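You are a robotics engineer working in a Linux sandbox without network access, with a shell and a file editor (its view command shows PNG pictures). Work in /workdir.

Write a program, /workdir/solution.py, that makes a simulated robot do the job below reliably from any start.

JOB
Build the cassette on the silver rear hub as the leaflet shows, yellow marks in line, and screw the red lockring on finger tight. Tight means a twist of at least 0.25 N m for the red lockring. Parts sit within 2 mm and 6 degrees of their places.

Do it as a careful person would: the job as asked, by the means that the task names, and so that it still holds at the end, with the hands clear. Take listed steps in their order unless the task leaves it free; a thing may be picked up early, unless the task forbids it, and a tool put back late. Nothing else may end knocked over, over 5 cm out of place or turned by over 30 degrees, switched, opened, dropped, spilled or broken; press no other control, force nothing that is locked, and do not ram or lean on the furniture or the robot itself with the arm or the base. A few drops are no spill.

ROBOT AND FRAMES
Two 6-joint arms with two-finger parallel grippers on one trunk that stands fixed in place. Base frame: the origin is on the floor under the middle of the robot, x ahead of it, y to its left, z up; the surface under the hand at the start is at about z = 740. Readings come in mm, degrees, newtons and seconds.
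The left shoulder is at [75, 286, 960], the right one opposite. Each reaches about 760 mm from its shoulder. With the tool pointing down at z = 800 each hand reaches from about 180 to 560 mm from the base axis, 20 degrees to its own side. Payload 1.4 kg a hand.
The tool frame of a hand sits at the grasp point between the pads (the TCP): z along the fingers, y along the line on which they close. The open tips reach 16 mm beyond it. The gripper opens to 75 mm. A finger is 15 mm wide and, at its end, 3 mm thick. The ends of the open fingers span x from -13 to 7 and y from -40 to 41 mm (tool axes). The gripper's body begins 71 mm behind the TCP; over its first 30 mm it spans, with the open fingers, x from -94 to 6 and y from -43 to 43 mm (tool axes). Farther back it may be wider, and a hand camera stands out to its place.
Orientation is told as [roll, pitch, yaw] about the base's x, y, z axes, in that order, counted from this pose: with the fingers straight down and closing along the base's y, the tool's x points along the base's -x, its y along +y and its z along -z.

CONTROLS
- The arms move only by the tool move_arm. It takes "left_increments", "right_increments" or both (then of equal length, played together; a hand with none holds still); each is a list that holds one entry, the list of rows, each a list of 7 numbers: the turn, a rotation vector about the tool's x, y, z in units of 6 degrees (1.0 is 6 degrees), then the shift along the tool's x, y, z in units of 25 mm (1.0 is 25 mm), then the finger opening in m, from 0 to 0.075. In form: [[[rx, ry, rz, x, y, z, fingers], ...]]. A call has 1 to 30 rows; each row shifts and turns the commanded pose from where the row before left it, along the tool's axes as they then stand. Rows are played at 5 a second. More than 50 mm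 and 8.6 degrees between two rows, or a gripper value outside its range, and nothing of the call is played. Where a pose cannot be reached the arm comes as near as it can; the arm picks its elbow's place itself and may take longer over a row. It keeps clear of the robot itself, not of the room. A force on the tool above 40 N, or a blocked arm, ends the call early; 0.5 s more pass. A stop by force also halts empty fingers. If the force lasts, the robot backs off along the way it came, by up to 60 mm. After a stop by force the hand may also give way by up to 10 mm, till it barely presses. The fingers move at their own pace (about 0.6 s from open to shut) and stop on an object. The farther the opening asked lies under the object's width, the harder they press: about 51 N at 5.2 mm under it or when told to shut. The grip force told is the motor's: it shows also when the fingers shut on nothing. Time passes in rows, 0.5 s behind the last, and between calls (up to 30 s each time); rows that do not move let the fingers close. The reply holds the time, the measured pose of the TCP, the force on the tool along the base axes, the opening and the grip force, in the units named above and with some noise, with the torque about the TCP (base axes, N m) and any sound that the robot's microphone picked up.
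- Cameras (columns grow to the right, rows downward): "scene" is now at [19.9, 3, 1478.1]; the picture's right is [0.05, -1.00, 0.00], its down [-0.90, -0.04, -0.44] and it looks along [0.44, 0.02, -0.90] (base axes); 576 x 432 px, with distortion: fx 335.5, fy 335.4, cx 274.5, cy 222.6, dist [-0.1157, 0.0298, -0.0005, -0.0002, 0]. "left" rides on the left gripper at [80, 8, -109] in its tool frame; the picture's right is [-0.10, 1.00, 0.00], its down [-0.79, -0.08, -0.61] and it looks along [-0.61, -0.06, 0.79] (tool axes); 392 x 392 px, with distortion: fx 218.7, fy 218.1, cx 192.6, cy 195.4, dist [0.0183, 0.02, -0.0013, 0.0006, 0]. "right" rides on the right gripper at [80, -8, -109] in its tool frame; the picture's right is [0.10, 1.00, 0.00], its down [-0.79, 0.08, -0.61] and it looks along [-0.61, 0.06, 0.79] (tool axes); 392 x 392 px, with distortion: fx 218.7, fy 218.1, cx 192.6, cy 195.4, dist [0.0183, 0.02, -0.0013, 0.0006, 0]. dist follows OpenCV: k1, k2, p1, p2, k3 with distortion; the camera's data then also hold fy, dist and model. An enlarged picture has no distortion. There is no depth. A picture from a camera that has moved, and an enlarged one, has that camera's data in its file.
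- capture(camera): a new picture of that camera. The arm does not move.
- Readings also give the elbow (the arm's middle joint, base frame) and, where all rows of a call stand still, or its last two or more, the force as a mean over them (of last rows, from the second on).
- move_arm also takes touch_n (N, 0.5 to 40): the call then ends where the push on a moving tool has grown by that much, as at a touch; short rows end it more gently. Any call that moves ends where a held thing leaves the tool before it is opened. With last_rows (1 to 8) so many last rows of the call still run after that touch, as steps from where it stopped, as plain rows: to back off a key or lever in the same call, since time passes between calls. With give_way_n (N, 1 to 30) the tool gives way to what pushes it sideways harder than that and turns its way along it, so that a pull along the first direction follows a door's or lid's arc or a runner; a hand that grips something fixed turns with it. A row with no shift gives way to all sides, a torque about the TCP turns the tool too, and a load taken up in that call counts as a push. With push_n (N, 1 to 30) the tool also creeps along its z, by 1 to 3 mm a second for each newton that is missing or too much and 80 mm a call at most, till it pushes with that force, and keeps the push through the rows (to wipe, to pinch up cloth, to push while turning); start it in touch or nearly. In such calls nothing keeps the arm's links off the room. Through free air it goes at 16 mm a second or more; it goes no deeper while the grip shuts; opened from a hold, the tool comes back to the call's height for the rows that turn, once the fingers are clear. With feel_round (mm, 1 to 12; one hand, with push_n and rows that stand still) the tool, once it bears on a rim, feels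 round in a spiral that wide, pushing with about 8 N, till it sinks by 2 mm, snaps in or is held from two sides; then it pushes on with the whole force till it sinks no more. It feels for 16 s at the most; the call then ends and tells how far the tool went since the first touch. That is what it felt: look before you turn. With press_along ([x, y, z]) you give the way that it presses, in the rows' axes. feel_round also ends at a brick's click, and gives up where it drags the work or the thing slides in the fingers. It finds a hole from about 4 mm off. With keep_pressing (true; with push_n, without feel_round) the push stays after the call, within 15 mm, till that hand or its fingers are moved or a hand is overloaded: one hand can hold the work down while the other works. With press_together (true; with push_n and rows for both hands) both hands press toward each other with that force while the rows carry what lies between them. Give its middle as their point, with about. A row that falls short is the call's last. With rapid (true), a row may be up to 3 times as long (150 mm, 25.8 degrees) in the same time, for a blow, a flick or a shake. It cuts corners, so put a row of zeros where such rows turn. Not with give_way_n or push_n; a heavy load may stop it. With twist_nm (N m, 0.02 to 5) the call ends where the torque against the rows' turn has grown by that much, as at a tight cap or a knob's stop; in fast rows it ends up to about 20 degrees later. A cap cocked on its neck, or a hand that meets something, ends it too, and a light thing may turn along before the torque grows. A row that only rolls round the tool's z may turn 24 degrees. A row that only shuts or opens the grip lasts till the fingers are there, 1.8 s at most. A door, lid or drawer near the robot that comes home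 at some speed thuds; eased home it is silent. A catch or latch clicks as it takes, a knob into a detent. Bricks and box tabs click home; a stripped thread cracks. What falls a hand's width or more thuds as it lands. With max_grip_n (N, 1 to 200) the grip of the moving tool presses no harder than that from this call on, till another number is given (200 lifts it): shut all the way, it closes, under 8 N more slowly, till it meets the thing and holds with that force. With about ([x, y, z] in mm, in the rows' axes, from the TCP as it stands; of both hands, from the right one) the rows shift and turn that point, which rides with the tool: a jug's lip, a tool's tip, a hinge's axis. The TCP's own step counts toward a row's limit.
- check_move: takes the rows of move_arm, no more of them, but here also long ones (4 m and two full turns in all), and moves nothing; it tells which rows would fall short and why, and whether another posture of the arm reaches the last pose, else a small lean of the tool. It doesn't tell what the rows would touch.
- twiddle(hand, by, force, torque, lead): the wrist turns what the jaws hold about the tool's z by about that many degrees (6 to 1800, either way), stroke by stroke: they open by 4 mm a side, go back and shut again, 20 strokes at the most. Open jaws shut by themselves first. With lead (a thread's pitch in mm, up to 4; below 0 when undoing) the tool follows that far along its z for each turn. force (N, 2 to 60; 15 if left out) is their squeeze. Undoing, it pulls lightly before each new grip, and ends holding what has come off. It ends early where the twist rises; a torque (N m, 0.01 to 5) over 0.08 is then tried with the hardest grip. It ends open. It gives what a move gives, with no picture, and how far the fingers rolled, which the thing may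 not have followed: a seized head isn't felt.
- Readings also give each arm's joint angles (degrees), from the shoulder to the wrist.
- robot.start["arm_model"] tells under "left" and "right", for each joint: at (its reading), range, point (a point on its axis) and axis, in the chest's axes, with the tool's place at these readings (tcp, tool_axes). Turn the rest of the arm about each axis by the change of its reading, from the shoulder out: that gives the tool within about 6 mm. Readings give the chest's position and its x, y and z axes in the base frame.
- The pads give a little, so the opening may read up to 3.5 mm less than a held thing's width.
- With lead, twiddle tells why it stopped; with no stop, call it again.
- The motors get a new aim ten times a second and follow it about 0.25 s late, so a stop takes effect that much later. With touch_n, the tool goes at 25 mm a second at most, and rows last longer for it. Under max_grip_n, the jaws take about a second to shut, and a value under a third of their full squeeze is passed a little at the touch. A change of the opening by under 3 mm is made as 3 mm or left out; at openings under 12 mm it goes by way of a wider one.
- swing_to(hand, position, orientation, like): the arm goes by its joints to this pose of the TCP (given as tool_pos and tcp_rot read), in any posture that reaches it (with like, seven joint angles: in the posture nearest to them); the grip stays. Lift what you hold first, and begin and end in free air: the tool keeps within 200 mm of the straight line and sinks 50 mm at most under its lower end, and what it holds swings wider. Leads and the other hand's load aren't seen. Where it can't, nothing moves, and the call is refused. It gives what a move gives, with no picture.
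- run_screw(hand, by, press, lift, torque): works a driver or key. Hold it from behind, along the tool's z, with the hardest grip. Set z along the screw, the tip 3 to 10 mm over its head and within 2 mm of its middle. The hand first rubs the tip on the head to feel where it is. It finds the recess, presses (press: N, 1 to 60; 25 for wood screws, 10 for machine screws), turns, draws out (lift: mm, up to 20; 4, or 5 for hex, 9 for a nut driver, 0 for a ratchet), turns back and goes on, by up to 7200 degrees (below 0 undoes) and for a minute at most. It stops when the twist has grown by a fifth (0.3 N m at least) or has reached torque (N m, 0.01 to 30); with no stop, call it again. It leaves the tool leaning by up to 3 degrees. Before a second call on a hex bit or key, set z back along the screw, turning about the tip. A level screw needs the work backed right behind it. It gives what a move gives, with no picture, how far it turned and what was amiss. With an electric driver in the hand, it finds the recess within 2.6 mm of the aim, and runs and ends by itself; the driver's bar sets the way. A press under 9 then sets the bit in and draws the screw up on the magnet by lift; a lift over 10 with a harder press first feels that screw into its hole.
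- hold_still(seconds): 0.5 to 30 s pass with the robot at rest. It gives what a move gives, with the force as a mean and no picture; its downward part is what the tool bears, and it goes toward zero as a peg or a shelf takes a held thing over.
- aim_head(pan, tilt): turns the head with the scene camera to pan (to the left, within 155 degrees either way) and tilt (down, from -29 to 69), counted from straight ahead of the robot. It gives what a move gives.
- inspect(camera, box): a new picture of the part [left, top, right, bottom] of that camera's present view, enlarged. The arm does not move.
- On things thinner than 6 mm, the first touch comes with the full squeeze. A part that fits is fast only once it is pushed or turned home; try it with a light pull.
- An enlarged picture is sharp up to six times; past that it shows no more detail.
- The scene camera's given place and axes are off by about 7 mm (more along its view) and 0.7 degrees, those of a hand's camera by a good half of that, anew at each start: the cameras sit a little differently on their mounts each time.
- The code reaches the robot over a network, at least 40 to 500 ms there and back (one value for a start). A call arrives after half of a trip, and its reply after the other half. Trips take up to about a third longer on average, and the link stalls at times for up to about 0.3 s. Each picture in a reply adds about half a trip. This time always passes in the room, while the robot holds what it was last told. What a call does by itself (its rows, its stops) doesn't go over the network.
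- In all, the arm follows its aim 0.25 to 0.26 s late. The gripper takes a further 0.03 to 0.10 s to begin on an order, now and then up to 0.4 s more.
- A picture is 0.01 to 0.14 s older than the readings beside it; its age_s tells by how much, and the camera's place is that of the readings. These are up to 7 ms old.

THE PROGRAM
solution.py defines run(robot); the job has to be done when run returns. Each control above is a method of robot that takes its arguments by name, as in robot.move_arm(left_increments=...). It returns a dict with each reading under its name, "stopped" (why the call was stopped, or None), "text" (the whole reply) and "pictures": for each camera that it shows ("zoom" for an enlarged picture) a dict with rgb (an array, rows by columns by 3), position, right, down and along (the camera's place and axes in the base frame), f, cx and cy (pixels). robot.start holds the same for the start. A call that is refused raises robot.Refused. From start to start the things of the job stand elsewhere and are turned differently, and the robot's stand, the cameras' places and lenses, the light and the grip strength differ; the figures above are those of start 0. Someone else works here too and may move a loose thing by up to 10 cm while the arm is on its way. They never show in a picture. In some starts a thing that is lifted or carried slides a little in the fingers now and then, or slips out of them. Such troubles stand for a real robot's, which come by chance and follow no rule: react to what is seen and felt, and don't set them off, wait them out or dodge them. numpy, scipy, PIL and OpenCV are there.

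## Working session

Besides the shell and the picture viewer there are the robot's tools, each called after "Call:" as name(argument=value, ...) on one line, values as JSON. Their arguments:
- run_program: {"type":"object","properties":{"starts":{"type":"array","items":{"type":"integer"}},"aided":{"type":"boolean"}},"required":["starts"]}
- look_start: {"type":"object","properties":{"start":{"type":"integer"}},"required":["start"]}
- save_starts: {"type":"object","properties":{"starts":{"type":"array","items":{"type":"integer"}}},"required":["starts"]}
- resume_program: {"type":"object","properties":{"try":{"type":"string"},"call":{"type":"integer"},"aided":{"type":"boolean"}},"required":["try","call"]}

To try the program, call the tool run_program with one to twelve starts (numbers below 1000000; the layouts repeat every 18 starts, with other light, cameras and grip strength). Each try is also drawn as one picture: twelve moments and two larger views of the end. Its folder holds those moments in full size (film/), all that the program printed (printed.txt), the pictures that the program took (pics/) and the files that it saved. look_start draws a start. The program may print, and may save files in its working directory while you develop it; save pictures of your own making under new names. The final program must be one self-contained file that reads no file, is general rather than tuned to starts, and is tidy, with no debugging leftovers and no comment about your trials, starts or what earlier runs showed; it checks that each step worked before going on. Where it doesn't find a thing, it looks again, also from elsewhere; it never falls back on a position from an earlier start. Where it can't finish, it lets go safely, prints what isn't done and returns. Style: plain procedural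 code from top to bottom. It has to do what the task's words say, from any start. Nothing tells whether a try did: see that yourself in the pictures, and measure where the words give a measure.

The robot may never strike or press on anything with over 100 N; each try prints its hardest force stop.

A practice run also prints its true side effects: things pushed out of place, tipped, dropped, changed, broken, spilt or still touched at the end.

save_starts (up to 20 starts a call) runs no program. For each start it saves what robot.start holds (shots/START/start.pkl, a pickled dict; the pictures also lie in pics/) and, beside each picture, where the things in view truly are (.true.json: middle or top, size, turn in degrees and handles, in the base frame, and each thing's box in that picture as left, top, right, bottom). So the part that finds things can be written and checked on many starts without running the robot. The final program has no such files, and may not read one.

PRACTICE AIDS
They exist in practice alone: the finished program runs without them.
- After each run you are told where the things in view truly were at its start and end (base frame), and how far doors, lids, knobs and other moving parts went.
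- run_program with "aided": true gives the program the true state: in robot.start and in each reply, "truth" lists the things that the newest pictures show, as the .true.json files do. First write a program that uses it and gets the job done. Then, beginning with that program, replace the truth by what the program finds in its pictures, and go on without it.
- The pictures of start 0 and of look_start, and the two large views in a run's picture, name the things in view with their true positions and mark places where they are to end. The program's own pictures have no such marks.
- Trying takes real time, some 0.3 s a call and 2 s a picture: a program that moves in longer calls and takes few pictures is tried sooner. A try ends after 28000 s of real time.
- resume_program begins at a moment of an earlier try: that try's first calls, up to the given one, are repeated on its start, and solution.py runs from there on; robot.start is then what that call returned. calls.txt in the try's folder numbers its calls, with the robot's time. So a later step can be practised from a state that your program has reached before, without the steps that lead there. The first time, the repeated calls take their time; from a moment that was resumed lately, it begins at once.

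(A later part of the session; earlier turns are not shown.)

```bash
cd /workdir && cat dev/src/30_shapes.py dev/src/40_arms.py
```

```text
# ---------------------------------------------------------------- the shapes of the things
# A part's frame lies in the middle of its top face, with z up and x toward its yellow mark.
# The hub's frame lies in the middle of the freehub's top rim, with x toward its yellow stripe.

SPROCKETS = (28, 24, 21, 19, 17, 15, 13, 11)
LIGHTENING_HOLES = {28: (38.25, 3.8), 24: (34.25, 3.9), 21: (31.2, 3.25), 19: (29.18, 2.1)}
LEAFLET_ORDER = [28] + [kind for teeth in SPROCKETS[1:-1] for kind in ("spacer", teeth)] + [11, "lockring"]
FREEHUB_LENGTH = 33.35
AXLE_HEIGHT = 8.2
RIBS = [(22.5, 7.3)] + [(middle, 9.8) for middle in range(60, 301, 40)] + [(337.5, 7.3)]


def name_of(kind):
    return f"{kind}-tooth sprocket" if kind in SPROCKETS else kind


def pitch_radius(teeth):
    return 6.35 / np.sin(np.pi / teeth)


def radius_of(kind):
    return {"spacer": 21.5, "lockring": 20.0}.get(kind) or pitch_radius(kind) + 2


def height_of(kind):
    return {"spacer": 2.85, "lockring": 10.0, 11: 4.8}.get(kind, 1.8)


def rim_height_of(kind):
    return {"spacer": 3.0, "lockring": 4.5}.get(kind, 1.8)


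def stack_top(stack):
    """The height in the hub's frame that these parts reach on it."""
    return sum(height_of(kind) for kind in stack) - FREEHUB_LENGTH


def stack_levels(stack):
    return [(kind, stack_top(stack[:count + 1])) for count, kind in enumerate(stack)]


def segment(a, b, count, weight=1.0):
    a, b = np.asarray(a, float), np.asarray(b, float)
    points = a + (b - a) * (np.arange(count)[:, None] + 0.5) / count
    return np.column_stack([points, np.tile(unit(b - a), (count, 1)), np.full(count, weight)])


def arc(radius, z, count, weight=1.0, middle=0.0, half=180.0, centre=(0, 0, 0)):
    angles = middle + half * ((np.arange(count) + 0.5) * 2 / count - 1)
    return np.column_stack([polar(radius, angles, z) + centre, polar(1, angles + 90), np.full(count, weight)])


def behind_cylinder(points, eye, radius, top, bottom):
    """Which points are hidden from the eye by an upright cylinder round the z axis."""
    sight = eye - points
    rise = np.where(np.abs(sight[:, 2]) < 1e-6, 1e-6, sight[:, 2])
    ends = np.sort([(bottom - points[:, 2]) / rise, (top - points[:, 2]) / rise], axis=0).clip(0, 1)
    closest = -(points[:, :2] * sight[:, :2]).sum(1) / ((sight[:, :2] ** 2).sum(1) + 1e-9)
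    nearest = points[:, :2] + sight[:, :2] * closest.clip(ends[0], ends[1])[:, None]
    return (ends[1] - ends[0] > 1e-3) & (np.linalg.norm(nearest, axis=1) < radius)


def without(edges, hidden):
    return np.column_stack([edges[:, :6], edges[:, 6] * ~hidden])


@cache
def sprocket_outline(teeth):
    pitch, backward = 360 / teeth, [1, 1, 1, -1, -1, -1, 1]
    angles = 90 + pitch * (0.5 + np.arange(teeth)[:, None] + [-0.305, -0.075, 0.075, 0.305, 0.5])
    corners = polar(pitch_radius(teeth) - 2.8 / teeth + np.array([-2.43, 3.02, 3.02, -2.43, -3.63]), angles)
    if teeth == 11:
        corners[:, [0, 3]] += 0.25 * (corners[:, [1, 2]] - corners[:, [0, 3]])
    rim = [segment(tooth[a], tooth[a + 1], count) for tooth in corners for a, count in ((0, 3), (1, 1), (2, 3))]
    if teeth > 11:
        rim += [segment(tooth[3], tooth[4], 1) for tooth in corners]
        rim += [segment(tooth[4], after[0], 1) for tooth, after in zip(corners, np.roll(corners, -1, 0))]
    count = sum(len(rows) for rows in rim)
    if teeth in LIGHTENING_HOLES:
        circle, radius = LIGHTENING_HOLES[teeth]
        rim += [arc(radius, 0, 8, centre=polar(circle, angle)) * backward for angle in range(15, 360, 30)]
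    bore = [arc(16.2, 0, 2, 1.0, angle, 7) for angle in range(0, 360, 40)]
    bore += [arc(17.66, 0, 2, 1.0, angle, 7) for angle, _ in RIBS]
    rim = np.vstack(rim + [np.vstack(bore) * backward])
    outward = np.cross(rim[:, 3:6], UP)

    def outline(eye):
        facing = ((eye - rim[:, :3]) * outward).sum(1) > 0
        under = rim[:count][facing[:count]] - [0, 0, 1.8, 0, 0, 0, 0.4]
        return np.vstack([np.column_stack([rim[:, :6], np.where(facing, 0.5, 1.0)]), under])

    return outline


def ring_outline(outer, inner, thickness, depth):
    def outline(eye):
        near = bearing(eye)
        side = 1.0 if norm(eye[:2]) > 0.45 * eye[2] else 0.0
        return np.vstack([arc(outer, 0, 36, 1.0, near + 180, 90), arc(outer, 0, 36, 0.5, near, 90),
                          arc(outer, -thickness, 30, side, near, 75), arc(inner, 0, 30, 1.0, near, 90),
                          arc(inner, 0, 30, 0.5, near + 180, 90), arc(inner, -depth, 16, 0.5 * side, near + 180, 45)])

    return outline


def part_outline(kind):
    if kind == "spacer":
        return ring_outline(21.45, 17.6, 2.1, 2.2)
    if kind == "lockring":
        return ring_outline(19.68, 11.58, 4.4, 5.2)
    return sprocket_outline(kind)


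def on_hub_outline(kind, height):
    """A part's outline without what the hub hides when the part's top face is at this height on it."""
    part = part_outline(kind)

    def outline(eye):
        edges = part(eye)
        hidden = behind_cylinder(edges[:, :3], eye, 18.2, -height, -height - FREEHUB_LENGTH)
        return without(edges, hidden | behind_cylinder(edges[:, :3], eye, 5.5, AXLE_HEIGHT - height, -height - 20))

    return outline


def hub_outline(stack):
    """The hub with these parts on it."""
    top = np.vstack([arc(4.06, 8.18, 20), arc(7.52, 2.26, 24), arc(14.58, 0, 40, 0.7), arc(15.47, 0, 40)]
                    + [arc(17.3, -0.9, 3, 1.0, middle, 0.8 * half) for middle, half in RIBS])
    stripe = np.vstack([segment(polar(15.47, a, 0), polar(15.47, a, -15.15), 6) for a in (-13.2, 13.2)]
                       + [arc(15.47, -15.15, 5, 1.0, 0, 11)])
    flange = np.vstack([arc(29, -38, 60), arc(20.47, -33.6, 40)]
                       + [arc(1.1, -38, 5, 0.7, centre=polar(24.93, a)) for a in np.arange(16) * 22.5])
    sprockets = [(kind, level) for kind, level in stack_levels(stack) if kind in SPROCKETS]
    solids = [(4.9, 7.5, 0), (15.3, -0.2, -FREEHUB_LENGTH), (20.0, -33.8, -38)]
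    solids += [(radius_of(kind) - 4, level - 0.4, level - 1.4) for kind, level in sprockets]
    solids += [(21.0, level - 0.2, level - 2.6) for kind, level in stack_levels(stack)[-2:] if kind == "spacer"]
    solids += [(20.0, level + 1, level - 10) for kind, level in stack_levels(stack) if kind == "lockring"]

    def outline(eye):
        edges = [top, arc(4.85, 7.44, 10, 0.5, bearing(eye) + 180, 70)] + [stripe] * (abs(bearing(eye)) < 40)
        edges = [] if "lockring" in stack else edges
        lower = [] if stack else [flange]
        for kind, level in sprockets:
            rows = sprocket_outline(kind)(eye - level * UP) + [0, 0, level, 0, 0, 0, 0]
            near = rows[:, :2] @ unit(eye[:2]) > -5
            rows[:, 6] *= np.where(near, 0.7, 0.3)
            lower.append(rows if kind == sprockets[-1][0] else rows[near & (np.hypot(*rows[:, :2].T) > radius_of(kind) - 7)][::2])
        lower = np.vstack(lower)
        edges = np.vstack(edges + [lower[~behind_cylinder(lower[:, :3], eye, 17.5, 0, -FREEHUB_LENGTH)]])
        for solid in solids:
            edges = edges[~behind_cylinder(edges[:, :3], eye, *solid)]
        return edges

    return outline


def hidden_by_hand(tool, width, eye):
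    """A test for the points that the fingers or the gripper's body hide from the eye."""
    eye = (eye - tool[0]) @ tool[1]

    def hidden(points):
        points = (points - tool[0]) @ tool[1]

        def crossing(axis, level):
            share = (level - points[:, axis]) / (eye[axis] - points[:, axis] + 1e-9)
            return (points + (eye - points) * np.where((share > -0.01) & (share < 1), share, 1e6)[:, None]).T

        x, y, _ = crossing(2, -62)
        found = (x > -94) & (x < 10) & (np.abs(y) < 46)
        for side, (beyond, tip) in product((1, -1), ((0, 17), (3, 17), (8, -12), (15, -28))):
            x, _, z = crossing(1, side * (width / 2 + beyond))
            found |= (z < tip) & (z > -65) & (x < 8) & (x > 0.9 * (z - 16) - 6)
        return found

    return hidden


def hidden_by_part(kind, pose, eye):
    """A test for the points that a part hides from the eye."""
    eye = (eye - pose[0]) @ pose[1]

    def hidden(points):
        points = (points - pose[0]) @ pose[1]
        found = np.zeros(len(points), bool)
        for level in (0.5, -height_of(kind)):
            share = (level - points[:, 2]) / (eye[2] - points[:, 2])
            radius = np.linalg.norm((points + (eye - points) * share[:, None])[:, :2], axis=1)
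            found |= (share > 0) & (radius < radius_of(kind) + 1) & (radius > (11 if kind == "lockring" else 16))
        return found

    return hidden


def finger_outline(eye):
    """The edges of the open fingers that the hand's own camera sees, in the tool's frame."""
    edges = []
    for side in (1, -1):
        ends = [((7, 40.33, 14.5), (7, 45.04, -12), 12, 1), ((7, 45.04, -12), (7, 52.3, -28), 12, 1),
                ((4.5, 37.5, 15.7), (-3.4, 37.5, 15.7), 6, 1), ((-4.4, 37.5, 15.7), (-23, 37.5, -6), 14, 1),
                ((7, 38.9, 15.6), (7, 39.3, 15.6), 2, 3)]
        edges += [segment(np.multiply(a, (1, side, 1)), np.multiply(b, (1, side, 1)), count, weight)
                  for a, b, count, weight in ends]
    return np.vstack(edges)
# ---------------------------------------------------------------- the arms' geometry

JOINT_RANGE = np.array([[-148, 173], [-88, 118], [2, 175], [-88, 88], [2, 178], [-118, 118]], float)
UPPER_ARM, FOREARM, FOREARM_CRANK, WRIST_LINK = 264.0, 252.24, 13.761, 74.0
WRIST_TO_TCP = np.array([166.3, 0.0, -44.0])
WRIST_TO_TOOL = about("y", 90)
FULL_OPENING = 75.0
BODY, ARM, UNLADEN = slice(12, None), slice(42, None), slice(51)
DECK_CORNER = np.array([165.0, 430.0, 853.0])
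JOINT_FRICTION = np.array([0.35, -0.7, 0.4, 0.5, 0.45, 0.4])


def shoulder_of(side):
    return np.array([60.0, 300.0 * side, 960.0])


def arm_at(side, joints):
    """The tool's pose at these joint angles, and the places of the elbow and the two wrist joints."""
    axes = about("z", -side * joints[0])
    shoulder = shoulder_of(side) + axes @ [20, 0, 0]
    axes = axes @ about("y", joints[1])
    elbow = shoulder + axes @ [0, 0, UPPER_ARM]
    axes = axes @ about("y", joints[2] - 90)
    pitch_joint = elbow + axes @ [245, 0, 60]
    axes = axes @ about("y", joints[3])
    wrist = pitch_joint + axes @ [WRIST_LINK, 0, 0]
    axes = axes @ about("z", side * (joints[4] - 90)) @ about("x", -side * joints[5])
    return (wrist + axes @ WRIST_TO_TCP, axes @ WRIST_TO_TOOL), (elbow, pitch_joint, wrist)


def pose_at(side, joints):
    return arm_at(side, joints)[0]


def joints_for(side, pose):
    """The joint angles for a pose of the tool; beyond its reach, those of the stretched arm."""
    axes = pose[1] @ WRIST_TO_TOOL.T
    wrist = pose[0] - axes @ WRIST_TO_TCP - shoulder_of(side)
    axes = about("z", -bearing(wrist)) @ axes
    pitch = np.arctan2(-axes[2, 0], axes[0, 0])
    yaw = np.degrees(np.arcsin(np.clip(axes[1, 0], -1, 1)))
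    roll = np.degrees(np.arctan2(-axes[1, 2], axes[1, 1]))
    out = norm(wrist[:2]) - 20 - WRIST_LINK * np.cos(pitch)
    rise = wrist[2] + WRIST_LINK * np.sin(pitch)
    bend = np.arccos(np.clip((out ** 2 + rise ** 2 - UPPER_ARM ** 2 - FOREARM ** 2) / (2 * UPPER_ARM * FOREARM), -1, 1))
    lift = np.degrees(np.arctan2(out, rise) - np.arctan2(FOREARM * np.sin(bend), UPPER_ARM + FOREARM * np.cos(bend)))
    elbow = np.degrees(bend) + FOREARM_CRANK
    return np.array([-side * bearing(wrist), lift, elbow, wrap(np.degrees(pitch) - lift - elbow + 90),
                     90 + side * yaw, -side * roll])


def room_of(joints):
    """How far a posture is from the joints' limits, the stretched arm, a wrist over the shoulder and the robot's deck."""
    lift, forearm, pitch = np.radians(np.cumsum(joints[1:4]) - [0, FOREARM_CRANK, 0])
    out = UPPER_ARM * np.sin(lift) + FOREARM * np.sin(forearm) + WRIST_LINK * np.sin(pitch)
    room = min((joints - JOINT_RANGE[:, 0]).min(), (JOINT_RANGE[:, 1] - joints).min(), (joints[2] - 30) / 1.5, (out - 80) / 3)
    return room if room < 0 else min(room, (gap_to_deck(balls_at(1, joints, 40.0)) - 8) / 1.5)


def leaning(azimuth, lean):
    """Tool axes with the fingers leaning from straight down toward azimuth, closing level."""
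    return about("z", azimuth) @ about("y", -lean) @ HAND_DOWN


@cache
def hand_balls(side, opening):
    """Balls (middle and radius, in the tool's frame) that stand for the fingers, the gripper and its camera."""
    balls = [(x, s * (opening / 2 + y), z, y) for s in (1, -1)
             for x, z, y in ((5, 14, 2), (-3, 14, 2), (3, -10, 4), (-22, -10, 4), (-2, -35, 9), (-40, -35, 9))]
    balls += [(x, y, z, 3) for x in (-91, -68, -44, -20, 3) for y in (-40, 0, 40) for z in (-65, -98)]
    balls += [(-44, 0, z, 32) for z in (-120, -160)] + [(86, 9 * side, -118, 22), (35, 0, -115, 22)]
    return np.array(balls, float)


def balls_at(side, joints, opening):
    (place, axes), (elbow, pitch_joint, wrist) = arm_at(side, joints)
    balls = hand_balls(side, opening)
    links = [elbow + (pitch_joint - elbow) * f for f in (0.25, 0.5, 0.75, 1.0)] + [wrist]
    return np.vstack([np.column_stack([balls[:, :3] @ axes.T + place, balls[:, 3]]),
                      np.column_stack([links, [42, 42, 45, 50, 42]])])


def arm_balls(hand, joints, opening):
    return balls_at(hand.side, joints + hand.offsets, opening) + [*hand.base, 0]


def gap_to_posts(balls, posts):
    """The least gap between balls and upright posts, given as rows of x, y, top and radius."""
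    beside = np.linalg.norm(balls[:, None, :2] - posts[:, :2], axis=2) - posts[:, 3]
    above = balls[:, None, 2] - posts[:, 2]
    gap = np.where((beside > 0) & (above > 0), np.hypot(beside, above), np.maximum(beside, above))
    return float((gap - balls[:, 3:]).min())


def gap_to_deck(balls):
    """The least gap between balls and the deck that the robot's arms stand on."""
    beyond = np.column_stack([balls[:, 0], np.abs(balls[:, 1]), balls[:, 2]]) - DECK_CORNER
    return float((np.linalg.norm(beyond.clip(0), axis=1) + beyond.max(1).clip(None, 0) - balls[:, 3]).min())


def gap_between(balls, others):
    return float((np.linalg.norm(balls[:, None, :3] - others[:, :3], axis=2) - balls[:, 3:] - others[:, 3]).min())


def gap_to_sight(balls, eye, target):
    """The least gap between balls and the line of sight from eye to target."""
    way = unit(target - eye)
    along = ((balls[:, :3] - eye) @ way).clip(0, norm(target - eye))
    return float((np.linalg.norm(balls[:, :3] - eye - along[:, None] * way, axis=1) - balls[:, 3]).min())


# ---------------------------------------------------------------- moving a hand
# True poses are those in the scene camera's frame. A hand keeps the pose it was last told (aim), the pose
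# it reads, and how its true pose differs from that just now (shift, twist). From all its sightings it
# learns how far its joints are off their readings (offsets) and its shoulder off its place (base).

SIGHTING_NOISE = np.array([2, 2, 2, 0.6, 0.6, 0.6])
LIKELY_ERRORS = np.array([0.7, 0.8, 1.3, 2.5, 2.5, 2.5, 9, 9, 7])


def new_hand(name):
    return SimpleNamespace(name=name, side=SIDE[name], aim=None, read=None, opening=FULL_OPENING, width=FULL_OPENING,
                           shift=np.zeros(3), twist=np.eye(3), sightings={}, offsets=np.zeros(6), base=np.zeros(3),
                           mount=None, held=None)


def note_readings(bench, reply):
    for hand in bench.hands.values():
        if hand.name + "_tool_pos" in reply:
            axes = Rotation.from_euler("xyz", reply[hand.name + "_tcp_rot"], degrees=True).as_matrix() @ HAND_DOWN
            hand.read = np.array(reply[hand.name + "_tool_pos"], float), axes
            hand.width = reply[hand.name + "_width"]
            hand.force = np.array(reply.get(hand.name + "_mean force", reply[hand.name + "_wrist_force"]), float)
            hand.torque = np.array(reply[hand.name + "_torque"], float)
    return reply


def true_pose(hand):
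    return hand.read[0] + hand.shift, hand.twist @ hand.read[1]


def reading_for(hand, pose):
    return pose[0] - hand.shift, hand.twist.T @ pose[1]


def posture_for(hand, pose):
    """The joint readings at which the hand has this true pose."""
    return joints_for(hand.side, shifted(pose, -hand.base)) - hand.offsets


def pose_of(hand, joints):
    """The hand's true pose at these joint readings."""
    return shifted(pose_at(hand.side, joints + hand.offsets), hand.base)


def set_true_pose(hand, pose):
    hand.shift, hand.twist = pose[0] - hand.read[0], pose[1] @ hand.read[1].T


def learn_true_pose(hand, pose):
    set_true_pose(hand, pose)
    joints = joints_for(hand.side, hand.read)
    slopes = [difference(pose_at(hand.side, joints + step), pose_at(hand.side, joints)) * 100 for step in np.eye(6) / 100]
    equations = np.column_stack([*slopes, np.eye(6, 3), difference(pose, hand.read)]) / SIGHTING_NOISE[:, None]
    hand.sightings[tuple(joints // 30)] = equations
    rows = np.vstack([*hand.sightings.values(), np.eye(9, 10) / LIKELY_ERRORS[:, None]])
    hand.offsets, hand.base = np.split(np.linalg.lstsq(rows[:, :9], rows[:, 9], rcond=None)[0], [6])


def line(start, end, step=25.0, swing=5.0):
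    """Poses along the straight way from start to end, one for each row."""
    count = max(1, int(np.ceil(max(norm(end[0] - start[0]) / step, norm(turn_vector(end[1] @ start[1].T)) / swing))))
    return [between(start, end, share) for share in np.arange(1, count + 1) / count]


def play(bench, hand, aims, opening=None, rest=0, **limits):
    """Lead the hand through these aims, one in each row, with one opening or one for each of them.
    Tells whether the twist limit ended the move; any other early stop is trouble."""
    openings = np.broadcast_to(hand.opening if opening is None else opening, max(len(aims), 1))
    steps = [(aim, width) for start, end, width in zip([hand.aim] + aims, aims, openings)
             for aim in line(start, end, 48, 8.4)]
    steps += [(aims[-1] if aims else hand.aim, openings[-1])] * rest
    for first in range(0, len(steps), 30):
        rows = []
        for aim, hand.opening in steps[first:first + 30]:
            shift, rotation = relative(hand.aim, aim)
            rows.append([float(v) for v in (*turn_vector(rotation) / 6, *shift / 25, hand.opening / 1000)])
            hand.aim = aim
        reply = note_readings(bench, bench.robot.move_arm(**{hand.name + "_increments": [rows]}, **limits))
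        if reply["stopped"] or "out of reach" in reply["text"]:
            hand.aim = hand.read
            if "torque grew" in str(reply["stopped"]):
                return True
            raise Trouble(f"the {hand.name} arm was {reply['stopped'] or 'short of its aim'}")
    return False


def glide(bench, hand, pose):
    """Move the hand straight to a true pose nearby."""
    play(bench, hand, line(hand.aim, reading_for(hand, pose), 10), rest=1)


def trembling(hand, aims, strengths):
    """The same aims with a tremble of the joints on them, about as large as friction lets them trail."""
    postures = [joints_for(hand.side, aim) + JOINT_FRICTION * strength * (-1) ** row
                for row, (aim, strength) in enumerate(zip(aims, np.broadcast_to(strengths, len(aims))))]
    return [pose_at(hand.side, joints.clip(*JOINT_RANGE.T)) for joints in postures]


def settle(bench, hand, pose, trust=0.5):
    """Move to a true pose and shake the joints' friction out there. The reading then tells where the aim lies."""
    way = line(hand.aim, reading_for(hand, pose), 8, 3)
    aims = trembling(hand, way + way[-1:] * 13, np.r_[np.full(len(way) - 1, 1.8), np.linspace(1.8, 0.5, 14)])
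    play(bench, hand, aims + way[-1:])
    note("settled", difference(hand.read, hand.aim))
    hand.aim = between(hand.aim, hand.read, trust)
```

```bash
cd /workdir && cat dev/src/50_looking.py dev/src/60_travel.py
```

```text
# ---------------------------------------------------------------- looking

TABLE_HEIGHT = 740.0
PLAN_HEIGHT = TABLE_HEIGHT + 31
WORK_AREA = (190, 690), (-560, 560)
SURE_SHARE = 0.42
FOUND_SHARE = 0.53
GOOD_SHARE = 0.68
CLEAR_MARK = 0.5


def new_bench(robot):
    bench = SimpleNamespace(robot=robot, hands={name: new_hand(name) for name in SIDE}, lenses={}, hub=None, stack=[],
                            grasp=None, loose=None, parts=[], homes=[], posts=[], missed=[], floor=TABLE_HEIGHT + 12)
    note_readings(bench, robot.start)
    for camera, picture in robot.start["pictures"].items():
        bench.lenses[camera] = make_view(picture, camera_pose(picture))
    for hand in bench.hands.values():
        hand.aim = hand.read
        hand.mount = hand.given_mount = relative(hand.read, bench.lenses[hand.name]["pose"])
    return bench


def eye_of(bench, camera):
    if camera == "scene":
        return bench.lenses["scene"]["pose"]
    return compose(true_pose(bench.hands[camera]), bench.hands[camera].mount)


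def hidden_by_hands(bench, eye):
    left, right = (hidden_by_hand(true_pose(hand), hand.width, eye) for hand in bench.hands.values())
    return lambda points: left(points) | right(points)


def look(bench, camera, centre, radius):
    """An enlarged view of the ball round centre."""
    lens = {**bench.lenses[camera], "pose": eye_of(bench, camera)}
    size = np.array(lens["image"].shape[1::-1], float)
    across = np.vstack([lens["pose"][1].T[:2], -lens["pose"][1].T[:2]])
    pixels = project(lens, centre + radius * across)
    half = size * np.clip((np.ptp(pixels, axis=0) / size).max() / 2, 1 / 12, 0.49)
    middle = np.clip(pixels.mean(0), half, size - half)
    box = [float(v) for v in (*(middle - half), *(middle + half))]
    picture = bench.robot.inspect(camera=camera, box=box)["pictures"]["zoom"]
    if camera != "scene":
        hand = bench.hands[camera]
        hand.read = compose(camera_pose(picture), inverse(hand.given_mount))
    view = make_view(picture, eye_of(bench, camera))
    return {**view, "hidden": hidden_by_hands(bench, view["pose"][0])}


def aim_head(bench, pan, tilt):
    note_readings(bench, bench.robot.aim_head(pan=pan, tilt=tilt))
    picture = bench.robot.capture(camera="scene")["pictures"]["scene"]
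    bench.lenses["scene"] = make_view(picture, camera_pose(picture))


def calibrate_camera(bench, hand):
    """Find from the open fingers how the hand's camera really sits."""
    hand.mount = hand.given_mount
    views = []
    for y in (-38, 38):
        view = look(bench, hand.name, compose(true_pose(hand), (np.array([3.0, y, 4.0]), np.eye(3)))[0], 22)
        views.append({**view, "pose": hand.given_mount, "hidden": None})
    guesses = [(depth * unit(hand.given_mount[0]), np.eye(3)) for depth in range(-12, 13, 2)]
    fits = [locate(views, finger_outline, guess, [5, 5, 5, 0.4, 0.4, 0.4], 10) for guess in guesses]
    tool, share = max(fits, key=lambda fit: fit[1])
    note("cal", share, tool[0], turn_vector(tool[1]))
    if share > 0.5:
        hand.mount = relative(tool, hand.given_mount)


def leeway(span):
    """Slack, span, depth and tilt for locating a thing that may be this far from where a hand is thought to be."""
    return [span] * 3 + [1.2 + span / 6] * 3, span, span / 2, span / 4


def take_bearings(hand, seen, known, span):
    """A thing of known pose was seen at another through this hand's camera: correct the hand's true pose."""
    away = difference(seen, known)
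    if norm(away[:3]) > 2 * span + 6 or norm(away[3:]) > span / 3 + 5:
        raise Trouble(f"the {hand.name} hand's camera and the scene camera disagree")
    learn_true_pose(hand, compose(known, relative(seen, true_pose(hand))))


def plan_view(bench):
    """The work area from straight above at the parts' height, one pixel to the millimetre (rows along x)."""
    xs, ys = (np.arange(*span) for span in WORK_AREA)
    points = np.stack(np.broadcast_arrays(xs[:, None], ys, PLAN_HEIGHT), -1).astype(float)
    plan, nearest = np.zeros(points.shape, np.float32), np.full(points.shape[:2], np.inf)
    for x in np.linspace(*WORK_AREA[0], 5)[1::2]:
        for y in np.linspace(*WORK_AREA[1], 9)[1::2]:
            view = look(bench, "scene", np.array([x, y, PLAN_HEIGHT]), 135)
            pixels = project(view, points)
            distance = np.hypot(points[..., 0] - x, points[..., 1] - y)
            better = in_picture(view, pixels, 1) & (distance < nearest)
            plan[better], nearest[better] = sample(view["image"], pixels)[better], distance[better]
    return plan


def at_height(bench, spot, height):
    """Where a thing that shows at this spot of the plan view is, if it lies at that height."""
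    eye = eye_of(bench, "scene")[0]
    return eye + (np.r_[spot, PLAN_HEIGHT] - eye) * (height - eye[2]) / (PLAN_HEIGHT - eye[2])


def peaks_of(score, count, apart):
    """The highest places of a score over the plan view, as (x, y)."""
    score, found = score.copy(), []
    for _ in range(count):
        row, column = np.unravel_index(score.argmax(), score.shape)
        found.append(np.array([row + WORK_AREA[0][0], column + WORK_AREA[1][0]], float))
        score[max(row - apart, 0):row + apart, max(column - apart, 0):column + apart] = -np.inf
    return found


def disc_grid(radius):
    x, y = np.mgrid[-radius:radius + 1, -radius:radius + 1]
    return np.hypot(x, y), np.arctan2(y, x)


def correlate(image, kernel):
    return fftconvolve(image, kernel[::-1, ::-1], "same")


def teeth_score(plan, teeth):
    """How well a circle of that many teeth is centred on each place of the plan view."""
    radius, angle = disc_grid(int(radius_of(teeth)) + 2)
    band = (np.abs(radius - pitch_radius(teeth) + 1) < 2.5) * 1.0
    band /= band.sum()
    channels = np.moveaxis(np.log(plan + 10), 2, 0)
    kernel = band * np.exp(1j * teeth * angle)
    wave = sum(np.abs(correlate(c, kernel - band * kernel.sum())) ** 2 for c in channels)
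    spread = sum(correlate(c * c, band) - correlate(c, band) ** 2 for c in channels)
    return wave / (spread + 0.003)


def ring_score(image, inner, outer):
    """How well a bright ring with these radii is centred on each place of the image."""
    image = cv2.GaussianBlur(image, (0, 0), 0.8)
    slope = cv2.Sobel(image, -1, 0, 1) + 1j * cv2.Sobel(image, -1, 1, 0)
    slope /= np.abs(slope) + 0.15
    radius, angle = disc_grid(int(outer) + 3)
    bands = [np.exp(-0.5 * (radius - r) ** 2) for r in (inner, outer)]
    rising, falling = (correlate(slope, band / band.sum() * np.exp(-1j * angle)).real for band in bands)
    return rising - falling


def redness(image):
    return np.log((image[..., 0] + 10) / (image[..., 1] + 10))


def mark_turn(views, teeth, pose):
    """The turn that faces the sprocket's pose to its mark, and how much yellower it is there than where the pose
    faces now. The mark is a triangle, yellower and brighter than the metal on both sides of it. Glare can wash it
    out, but not the dark lettering that the larger sprockets have opposite it."""
    radii = (18.7, 19.6) if teeth == 11 else (20.5, 22.3, 24.0)
    mark = np.array([[(x, y + side * (x / 2 - 6), 0) for x in radii for y in (-0.6, 0, 0.6)] for side in (0, 1, -1)])
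    lettering = np.array([[(x, y + side * 7.5, 0) for x in (-20.6, -21.4, -22.2) for y in np.linspace(-2.8, 2.8, 9)]
                          for side in (0, 1, -1)])
    turns = np.arange(teeth) * 360 / teeth
    yellow = bright = dark = 0
    for view in views:
        red, green, blue = np.moveaxis(colours(view, pose, np.array([mark @ about("z", t).T for t in turns])), -1, 0)
        bright += np.median(np.sqrt(green + 10), axis=2)
        yellow += np.median(np.sqrt(green + 10) * (green - blue) / (red + green + blue + 30), axis=2)
        grey = np.sqrt(colours(view, pose, np.array([lettering @ about("z", t).T for t in turns]))[..., 1] + 10).mean(2)
        dark += np.clip(grey[:, 1:].min(1) - grey[:, 0], 0, 0.6) * (teeth >= 15)
    score = yellow + 0.2 * bright
    best = (score[:, 0] - score[:, 1:].max(1) + dark).argmax()
    return turns[best], yellow[best, 0] - yellow[0, 0]


def fit_part(views, kind, guess, slack, span, depth=0.0, tilt=0.0, clear_mark=None):
    """Find a part near its guessed pose. With clear_mark a sprocket may be turned any way,
    and its pose goes over to another tooth if the mark is at least that clear there."""
    outline, any_turn = part_outline(kind), kind in SPROCKETS and clear_mark is not None
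    pose, share = locate(views, outline, guess, slack, span, depth, tilt, 180 / kind if any_turn else 0)
    if any_turn:
        angle, clear = mark_turn(views, kind, pose)
        note("mark", wrap(angle), clear)
        if angle and clear > clear_mark:
            pose, share = refine(views, outline, (pose[0], pose[1] @ about("z", angle)), slack, (2.5, 1.5, 1.5))
    return pose, share


def fit_lying_part(bench, kind, place, depth):
    """Fit a part that lies level near place in the scene camera; gives its pose and the share matched.
    A sprocket seen before keeps its turn unless its mark clearly shows another."""
    view = look(bench, "scene", place, radius_of(kind) + 21)
    turns = [heading(part.pose[1]) for part in bench.parts if part.kind == kind]
    guess, clear_mark = (place, about("z", turns[0] if turns else 0)), CLEAR_MARK if turns else -np.inf
    pose, share = fit_part([view], kind, guess, [20, 20, depth, 1, 1, 30], 13, depth, 0, clear_mark)
    return (pose[0], about("z", heading(pose[1]))), share


def likeness(plan, kind):
    """How much each place of the plan view looks like the middle of such a part."""
    if kind in SPROCKETS:
        return teeth_score(plan, kind)
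    if kind == "spacer":
        return ring_score(-np.log(plan.mean(2) + 10), 16.8, 21.8)
    return ring_score(redness(plan), 11.0, 20.5)


def find_parts(bench, plan, kinds):
    """Look for these parts at the likeliest places of the plan view; gives those that were found lying level."""
    found = []
    for kind in [kind for kind in (*SPROCKETS, "lockring", "spacer") if kind in kinds]:
        sprockets = [part.pose[0][2] for part in found if part.kind in SPROCKETS]
        level, depth = (np.median(sprockets), 5) if len(sprockets) > 2 else (PLAN_HEIGHT, 15)
        wanted, fits = kinds.count(kind), []
        for spot in peaks_of(likeness(plan, kind), wanted + 8, 25):
            good = [pose for pose, share in fits if share > GOOD_SHARE]
            taken = any(norm(place[:2] - spot) < 35 for place, _ in good + [part.pose for part in found])
            on_hub = norm(at_height(bench, spot, bench.hub[0][2] - 30)[:2] - bench.hub[0][:2]) < 65
            if len(good) < wanted and not taken and not on_hub:
                fits.append(fit_lying_part(bench, kind, at_height(bench, spot, level), depth))
        for pose, share in sorted(fits, key=lambda fit: -fit[1])[:wanted]:
            note("found", kind, pose[0], heading(pose[1]), share)
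            if share > (GOOD_SHARE if kind == "lockring" else FOUND_SHARE):
                found.append(SimpleNamespace(kind=kind, pose=pose))
    return found


def blurred_over(view, parts):
    """The view with these parts blurred out of it."""
    image, mask = view["image"], np.zeros(view["image"].shape[:2], np.float32)
    for part in parts:
        rim = project(view, part.pose[0] + polar(radius_of(part.kind) + 3, np.arange(0, 360, 15)))
        cv2.fillConvexPoly(mask, rim.round().astype(np.int32), 1.0)
    mask = cv2.GaussianBlur(mask, (0, 0), 2)[..., None]
    return {**view, "image": image + mask * (cv2.GaussianBlur(image, (0, 0), 15) - image)}


def find_fallen(bench, home, others):
    """Search the way from a part's pedestal to the hub for it, tipped any way. Gives the part, or None."""
    route, fits = (bench.hub[0] - home.pose[0]) * [1, 1, 0], []
    for along in np.arange(25, norm(route), 70):
        guess = shifted(home.pose, along * unit(route) - 7 * UP)
        view = blurred_over(look(bench, "scene", guess[0], radius_of(home.kind) + 55), others)
        guess, _ = fit_part([view], home.kind, guess, [50, 50, 10, 40, 40, 30], 50, 0, 45, -np.inf)
        view = blurred_over(look(bench, "scene", guess[0], radius_of(home.kind) + 15), others)
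        fits.append(fit_part([view], home.kind, guess, [10] * 6, 6, 12, 6, -np.inf))
        note("tipped", view, [(part_outline(home.kind), fits[-1][0])], fits[-1][1], fits[-1][0][0], tilt_of(fits[-1][0][1]))
        if fits[-1][1] > GOOD_SHARE:
            break
    pose, share = max(fits, key=lambda fit: fit[1])
    return SimpleNamespace(kind=home.kind, pose=pose) if share > FOUND_SHARE else None


def find_hub(bench, plan):
    """The hub's pose, sought over the reddest broad patches of the plan view (its stand), or None."""
    outline = hub_outline(bench.stack)
    height, depth = (bench.hub[0][2], 1) if bench.hub else (TABLE_HEIGHT + 140, 20)
    red = (redness(plan) > np.log((plan[..., 1] + 10) / (plan[..., 2] + 10)) + 0.25).astype(np.float32)
    for spot in peaks_of(cv2.blur(red, (121, 121)), 3, 80):
        place = np.r_[spot + [10, 0], height]
        view = look(bench, "scene", place - 20 * UP, 75)
        pose, share = locate([view], outline, (place, about("z", 180)), [40, 40, depth, 1, 1, 20], 35, 0.75 * depth, 0, 30)
        if share > FOUND_SHARE:
            return pose
    return None
# ---------------------------------------------------------------- ways through free air

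SAFE_GAP = 18.0
LEAST_GAP = 11.0
ARMS_APART = 78.0
LEAFLET_STEPS = ((105, 50), (135, 120), (170, 260))


def obstacles(bench, except_for=None):
    """Upright posts (x, y, top, radius) for the board, the parts and their pedestals, the hub and the leaflet."""
    posts = [(0, 0, bench.floor, 5000), *bench.posts]
    posts += [(*part.pose[0][:2], part.pose[0][2] + 2, radius_of(part.kind)) for part in bench.parts
              if part is not except_for]
    if bench.hub is None:
        return np.array(posts + [(0, 0, TABLE_HEIGHT + 170, 5000)], float)
    x, y, top = bench.hub[0]
    posts += [(x, y, top + AXLE_HEIGHT, 18), (x, y, top - FREEHUB_LENGTH, 45)]
    posts += [(x + along, y + across, bench.floor + 15, 26) for along, across in product((-42, -14, 14, 42), repeat=2)]
    posts += [(x, y, top + level, radius_of(kind)) for kind, level in stack_levels(bench.stack)]
    posts += [(x + behind + 5000, y, bench.floor + height, 5000) for behind, height in LEAFLET_STEPS]
    return np.array(posts, float)


def balls_of(hand, joints):
    """Balls for the arm and for what it holds."""
    balls = arm_balls(hand, joints, hand.opening)
    if hand.held is None:
        return balls
    place, axes = compose(pose_of(hand, joints), hand.held.grip)
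    rim = np.vstack([polar(radius_of(hand.held.kind) * f, np.arange(0, 360, 30), -3) for f in (0.4, 0.7, 1.0)])
    return np.vstack([balls, np.column_stack([rim @ axes.T + place, np.full(len(rim), 4.0)])])


def straight_way(side, postures):
    """Postures that lead the tool in straight lines through these ones."""
    poses = [pose_at(side, joints) for joints in postures]
    between_them = [pose for a, b in zip(poses, poses[1:]) for pose in line(a, b, 20, 6)]
    return np.array(postures[:1] + [joints_for(side, pose) for pose in between_them])


def paced(side, postures):
    """One posture for each row along the way through these ones, eased at both ends."""
    fine = np.vstack([postures[0]] + [np.linspace(a, b, 2 + int(np.abs(b - a).max() / 10))[1:]
                                      for a, b in zip(postures, postures[1:])])
    places = np.array([pose_at(side, joints)[0] for joints in fine])
    steps = np.maximum(np.abs(np.diff(fine, axis=0)).max(1) / 5, np.linalg.norm(np.diff(places, axis=0), axis=1) / 25)
    length = np.r_[0, np.cumsum(steps)]
    shares = np.linspace(0, 1, 3 + int(length[-1]))[1:]
    marks = length[-1] * (shares - 0.06 * np.sin(2 * np.pi * shares))
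    return np.column_stack([np.interp(marks, length, angles) for angles in fine.T])


def raised(side, joints, lift):
    return joints_for(side, shifted(pose_at(side, joints), max(lift, 0) * UP))


def plain_ways(side, start, end):
    """Ways from one posture to another, straight or over a higher stop, shortest first."""
    low, high = (pose_at(side, joints)[0][2] for joints in (start, end))
    stops = [[]] + [[raised(side, (start + end) / 2, lift)] for lift in (40, 80, 130)]
    for height in TABLE_HEIGHT + np.array([130, 175, 220]):
        up, down = raised(side, start, height - low), raised(side, end, height - high)
        stops += [[up], [down], [up, down]]
    ways = [[start] + way + [end] for way in stops]
    return sorted([paced(side, straight_way(side, way)) for way in ways] + [paced(side, way) for way in ways], key=len)


def roundabout_ways(side, start, end):
    """More and more roundabout ways from one posture to another."""
    random = np.random.default_rng(0)
    for spread in np.linspace(15, 70, 10):
        ways = [[start, raised(side, start, random.uniform(0, 120)), (start + end) / 2 + random.uniform(-spread, spread, 6),
                 raised(side, end, random.uniform(0, 60)), end] for _ in range(30)]
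        yield from sorted((paced(side, way) for way in ways), key=len)


def free_way(bench, hand, start, end):
    """Postures, one for each row, that keep the arm clear of the things and of the other arm.
    Where an end of the way is close to something, the gap has to grow from there, the faster the better."""
    other = bench.hands[OTHER[hand.name]]
    posts, others = obstacles(bench), balls_of(other, joints_for(other.side, other.read))

    def gaps(joints):
        balls = balls_of(hand, joints)
        return np.array([min(gap_to_posts(balls, posts), gap_to_deck(balls), gap_between(balls, others)),
                         gap_between(balls[UNLADEN], others[UNLADEN]) - ARMS_APART + SAFE_GAP])

    near_start, near_end = gaps(start) - 3, gaps(end) - 3
    least_room = min(2.0, room_of(start) - 0.5, room_of(end) - 0.5)
    plain = plain_ways(hand.side, start, end)
    for gap, growth, ways in ((SAFE_GAP, 3.5, plain), (SAFE_GAP, 2.0, plain), (SAFE_GAP, 1.5, roundabout_ways(hand.side, start, end)),
                              (LEAST_GAP, 2.0, plain), (SAFE_GAP, 0.3, plain), (LEAST_GAP, 1.0, roundabout_ways(hand.side, start, end))):
        for way in ways:
            grown = growth * np.arange(len(way))[:, None]
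            needed = np.minimum(gap, np.minimum(near_start + grown, near_end + grown[::-1]))
            if all(room_of(joints) > least_room and (gaps(joints) > least).all() for joints, least in zip(way, needed)):
                note("tier", [(18, 3.5), (18, 2), (18, 1.5), (11, 2), (18, .3), (11, 1)].index((gap, growth)))
                return way
    raise Trouble(f"there is no free way for the {hand.name} arm")


def travel(bench, hand, pose, opening=None):
    """Take the hand to a true pose through free air. The fingers open wider only once it is there."""
    opening = hand.opening if opening is None else opening
    hand.opening = min(hand.opening, opening)
    way = [pose_at(hand.side, joints) for joints in free_way(bench, hand, joints_for(hand.side, hand.aim), posture_for(hand, pose))]
    try:
        play(bench, hand, way + way[-1:] * 2, [hand.opening] * len(way) + [opening] * 2)
    finally:
        set_true_pose(hand, pose_of(hand, joints_for(hand.side, hand.read)))


def park(bench, hand):
    pose = np.array([270.0, 520.0 * hand.side, 990.0]), leaning(35 * hand.side, 10)
    if norm(true_pose(hand)[0] - pose[0]) > 40:
        travel(bench, hand, pose, hand.opening if hand.held else FULL_OPENING)
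        settle(bench, hand, pose, trust=0.9)
```

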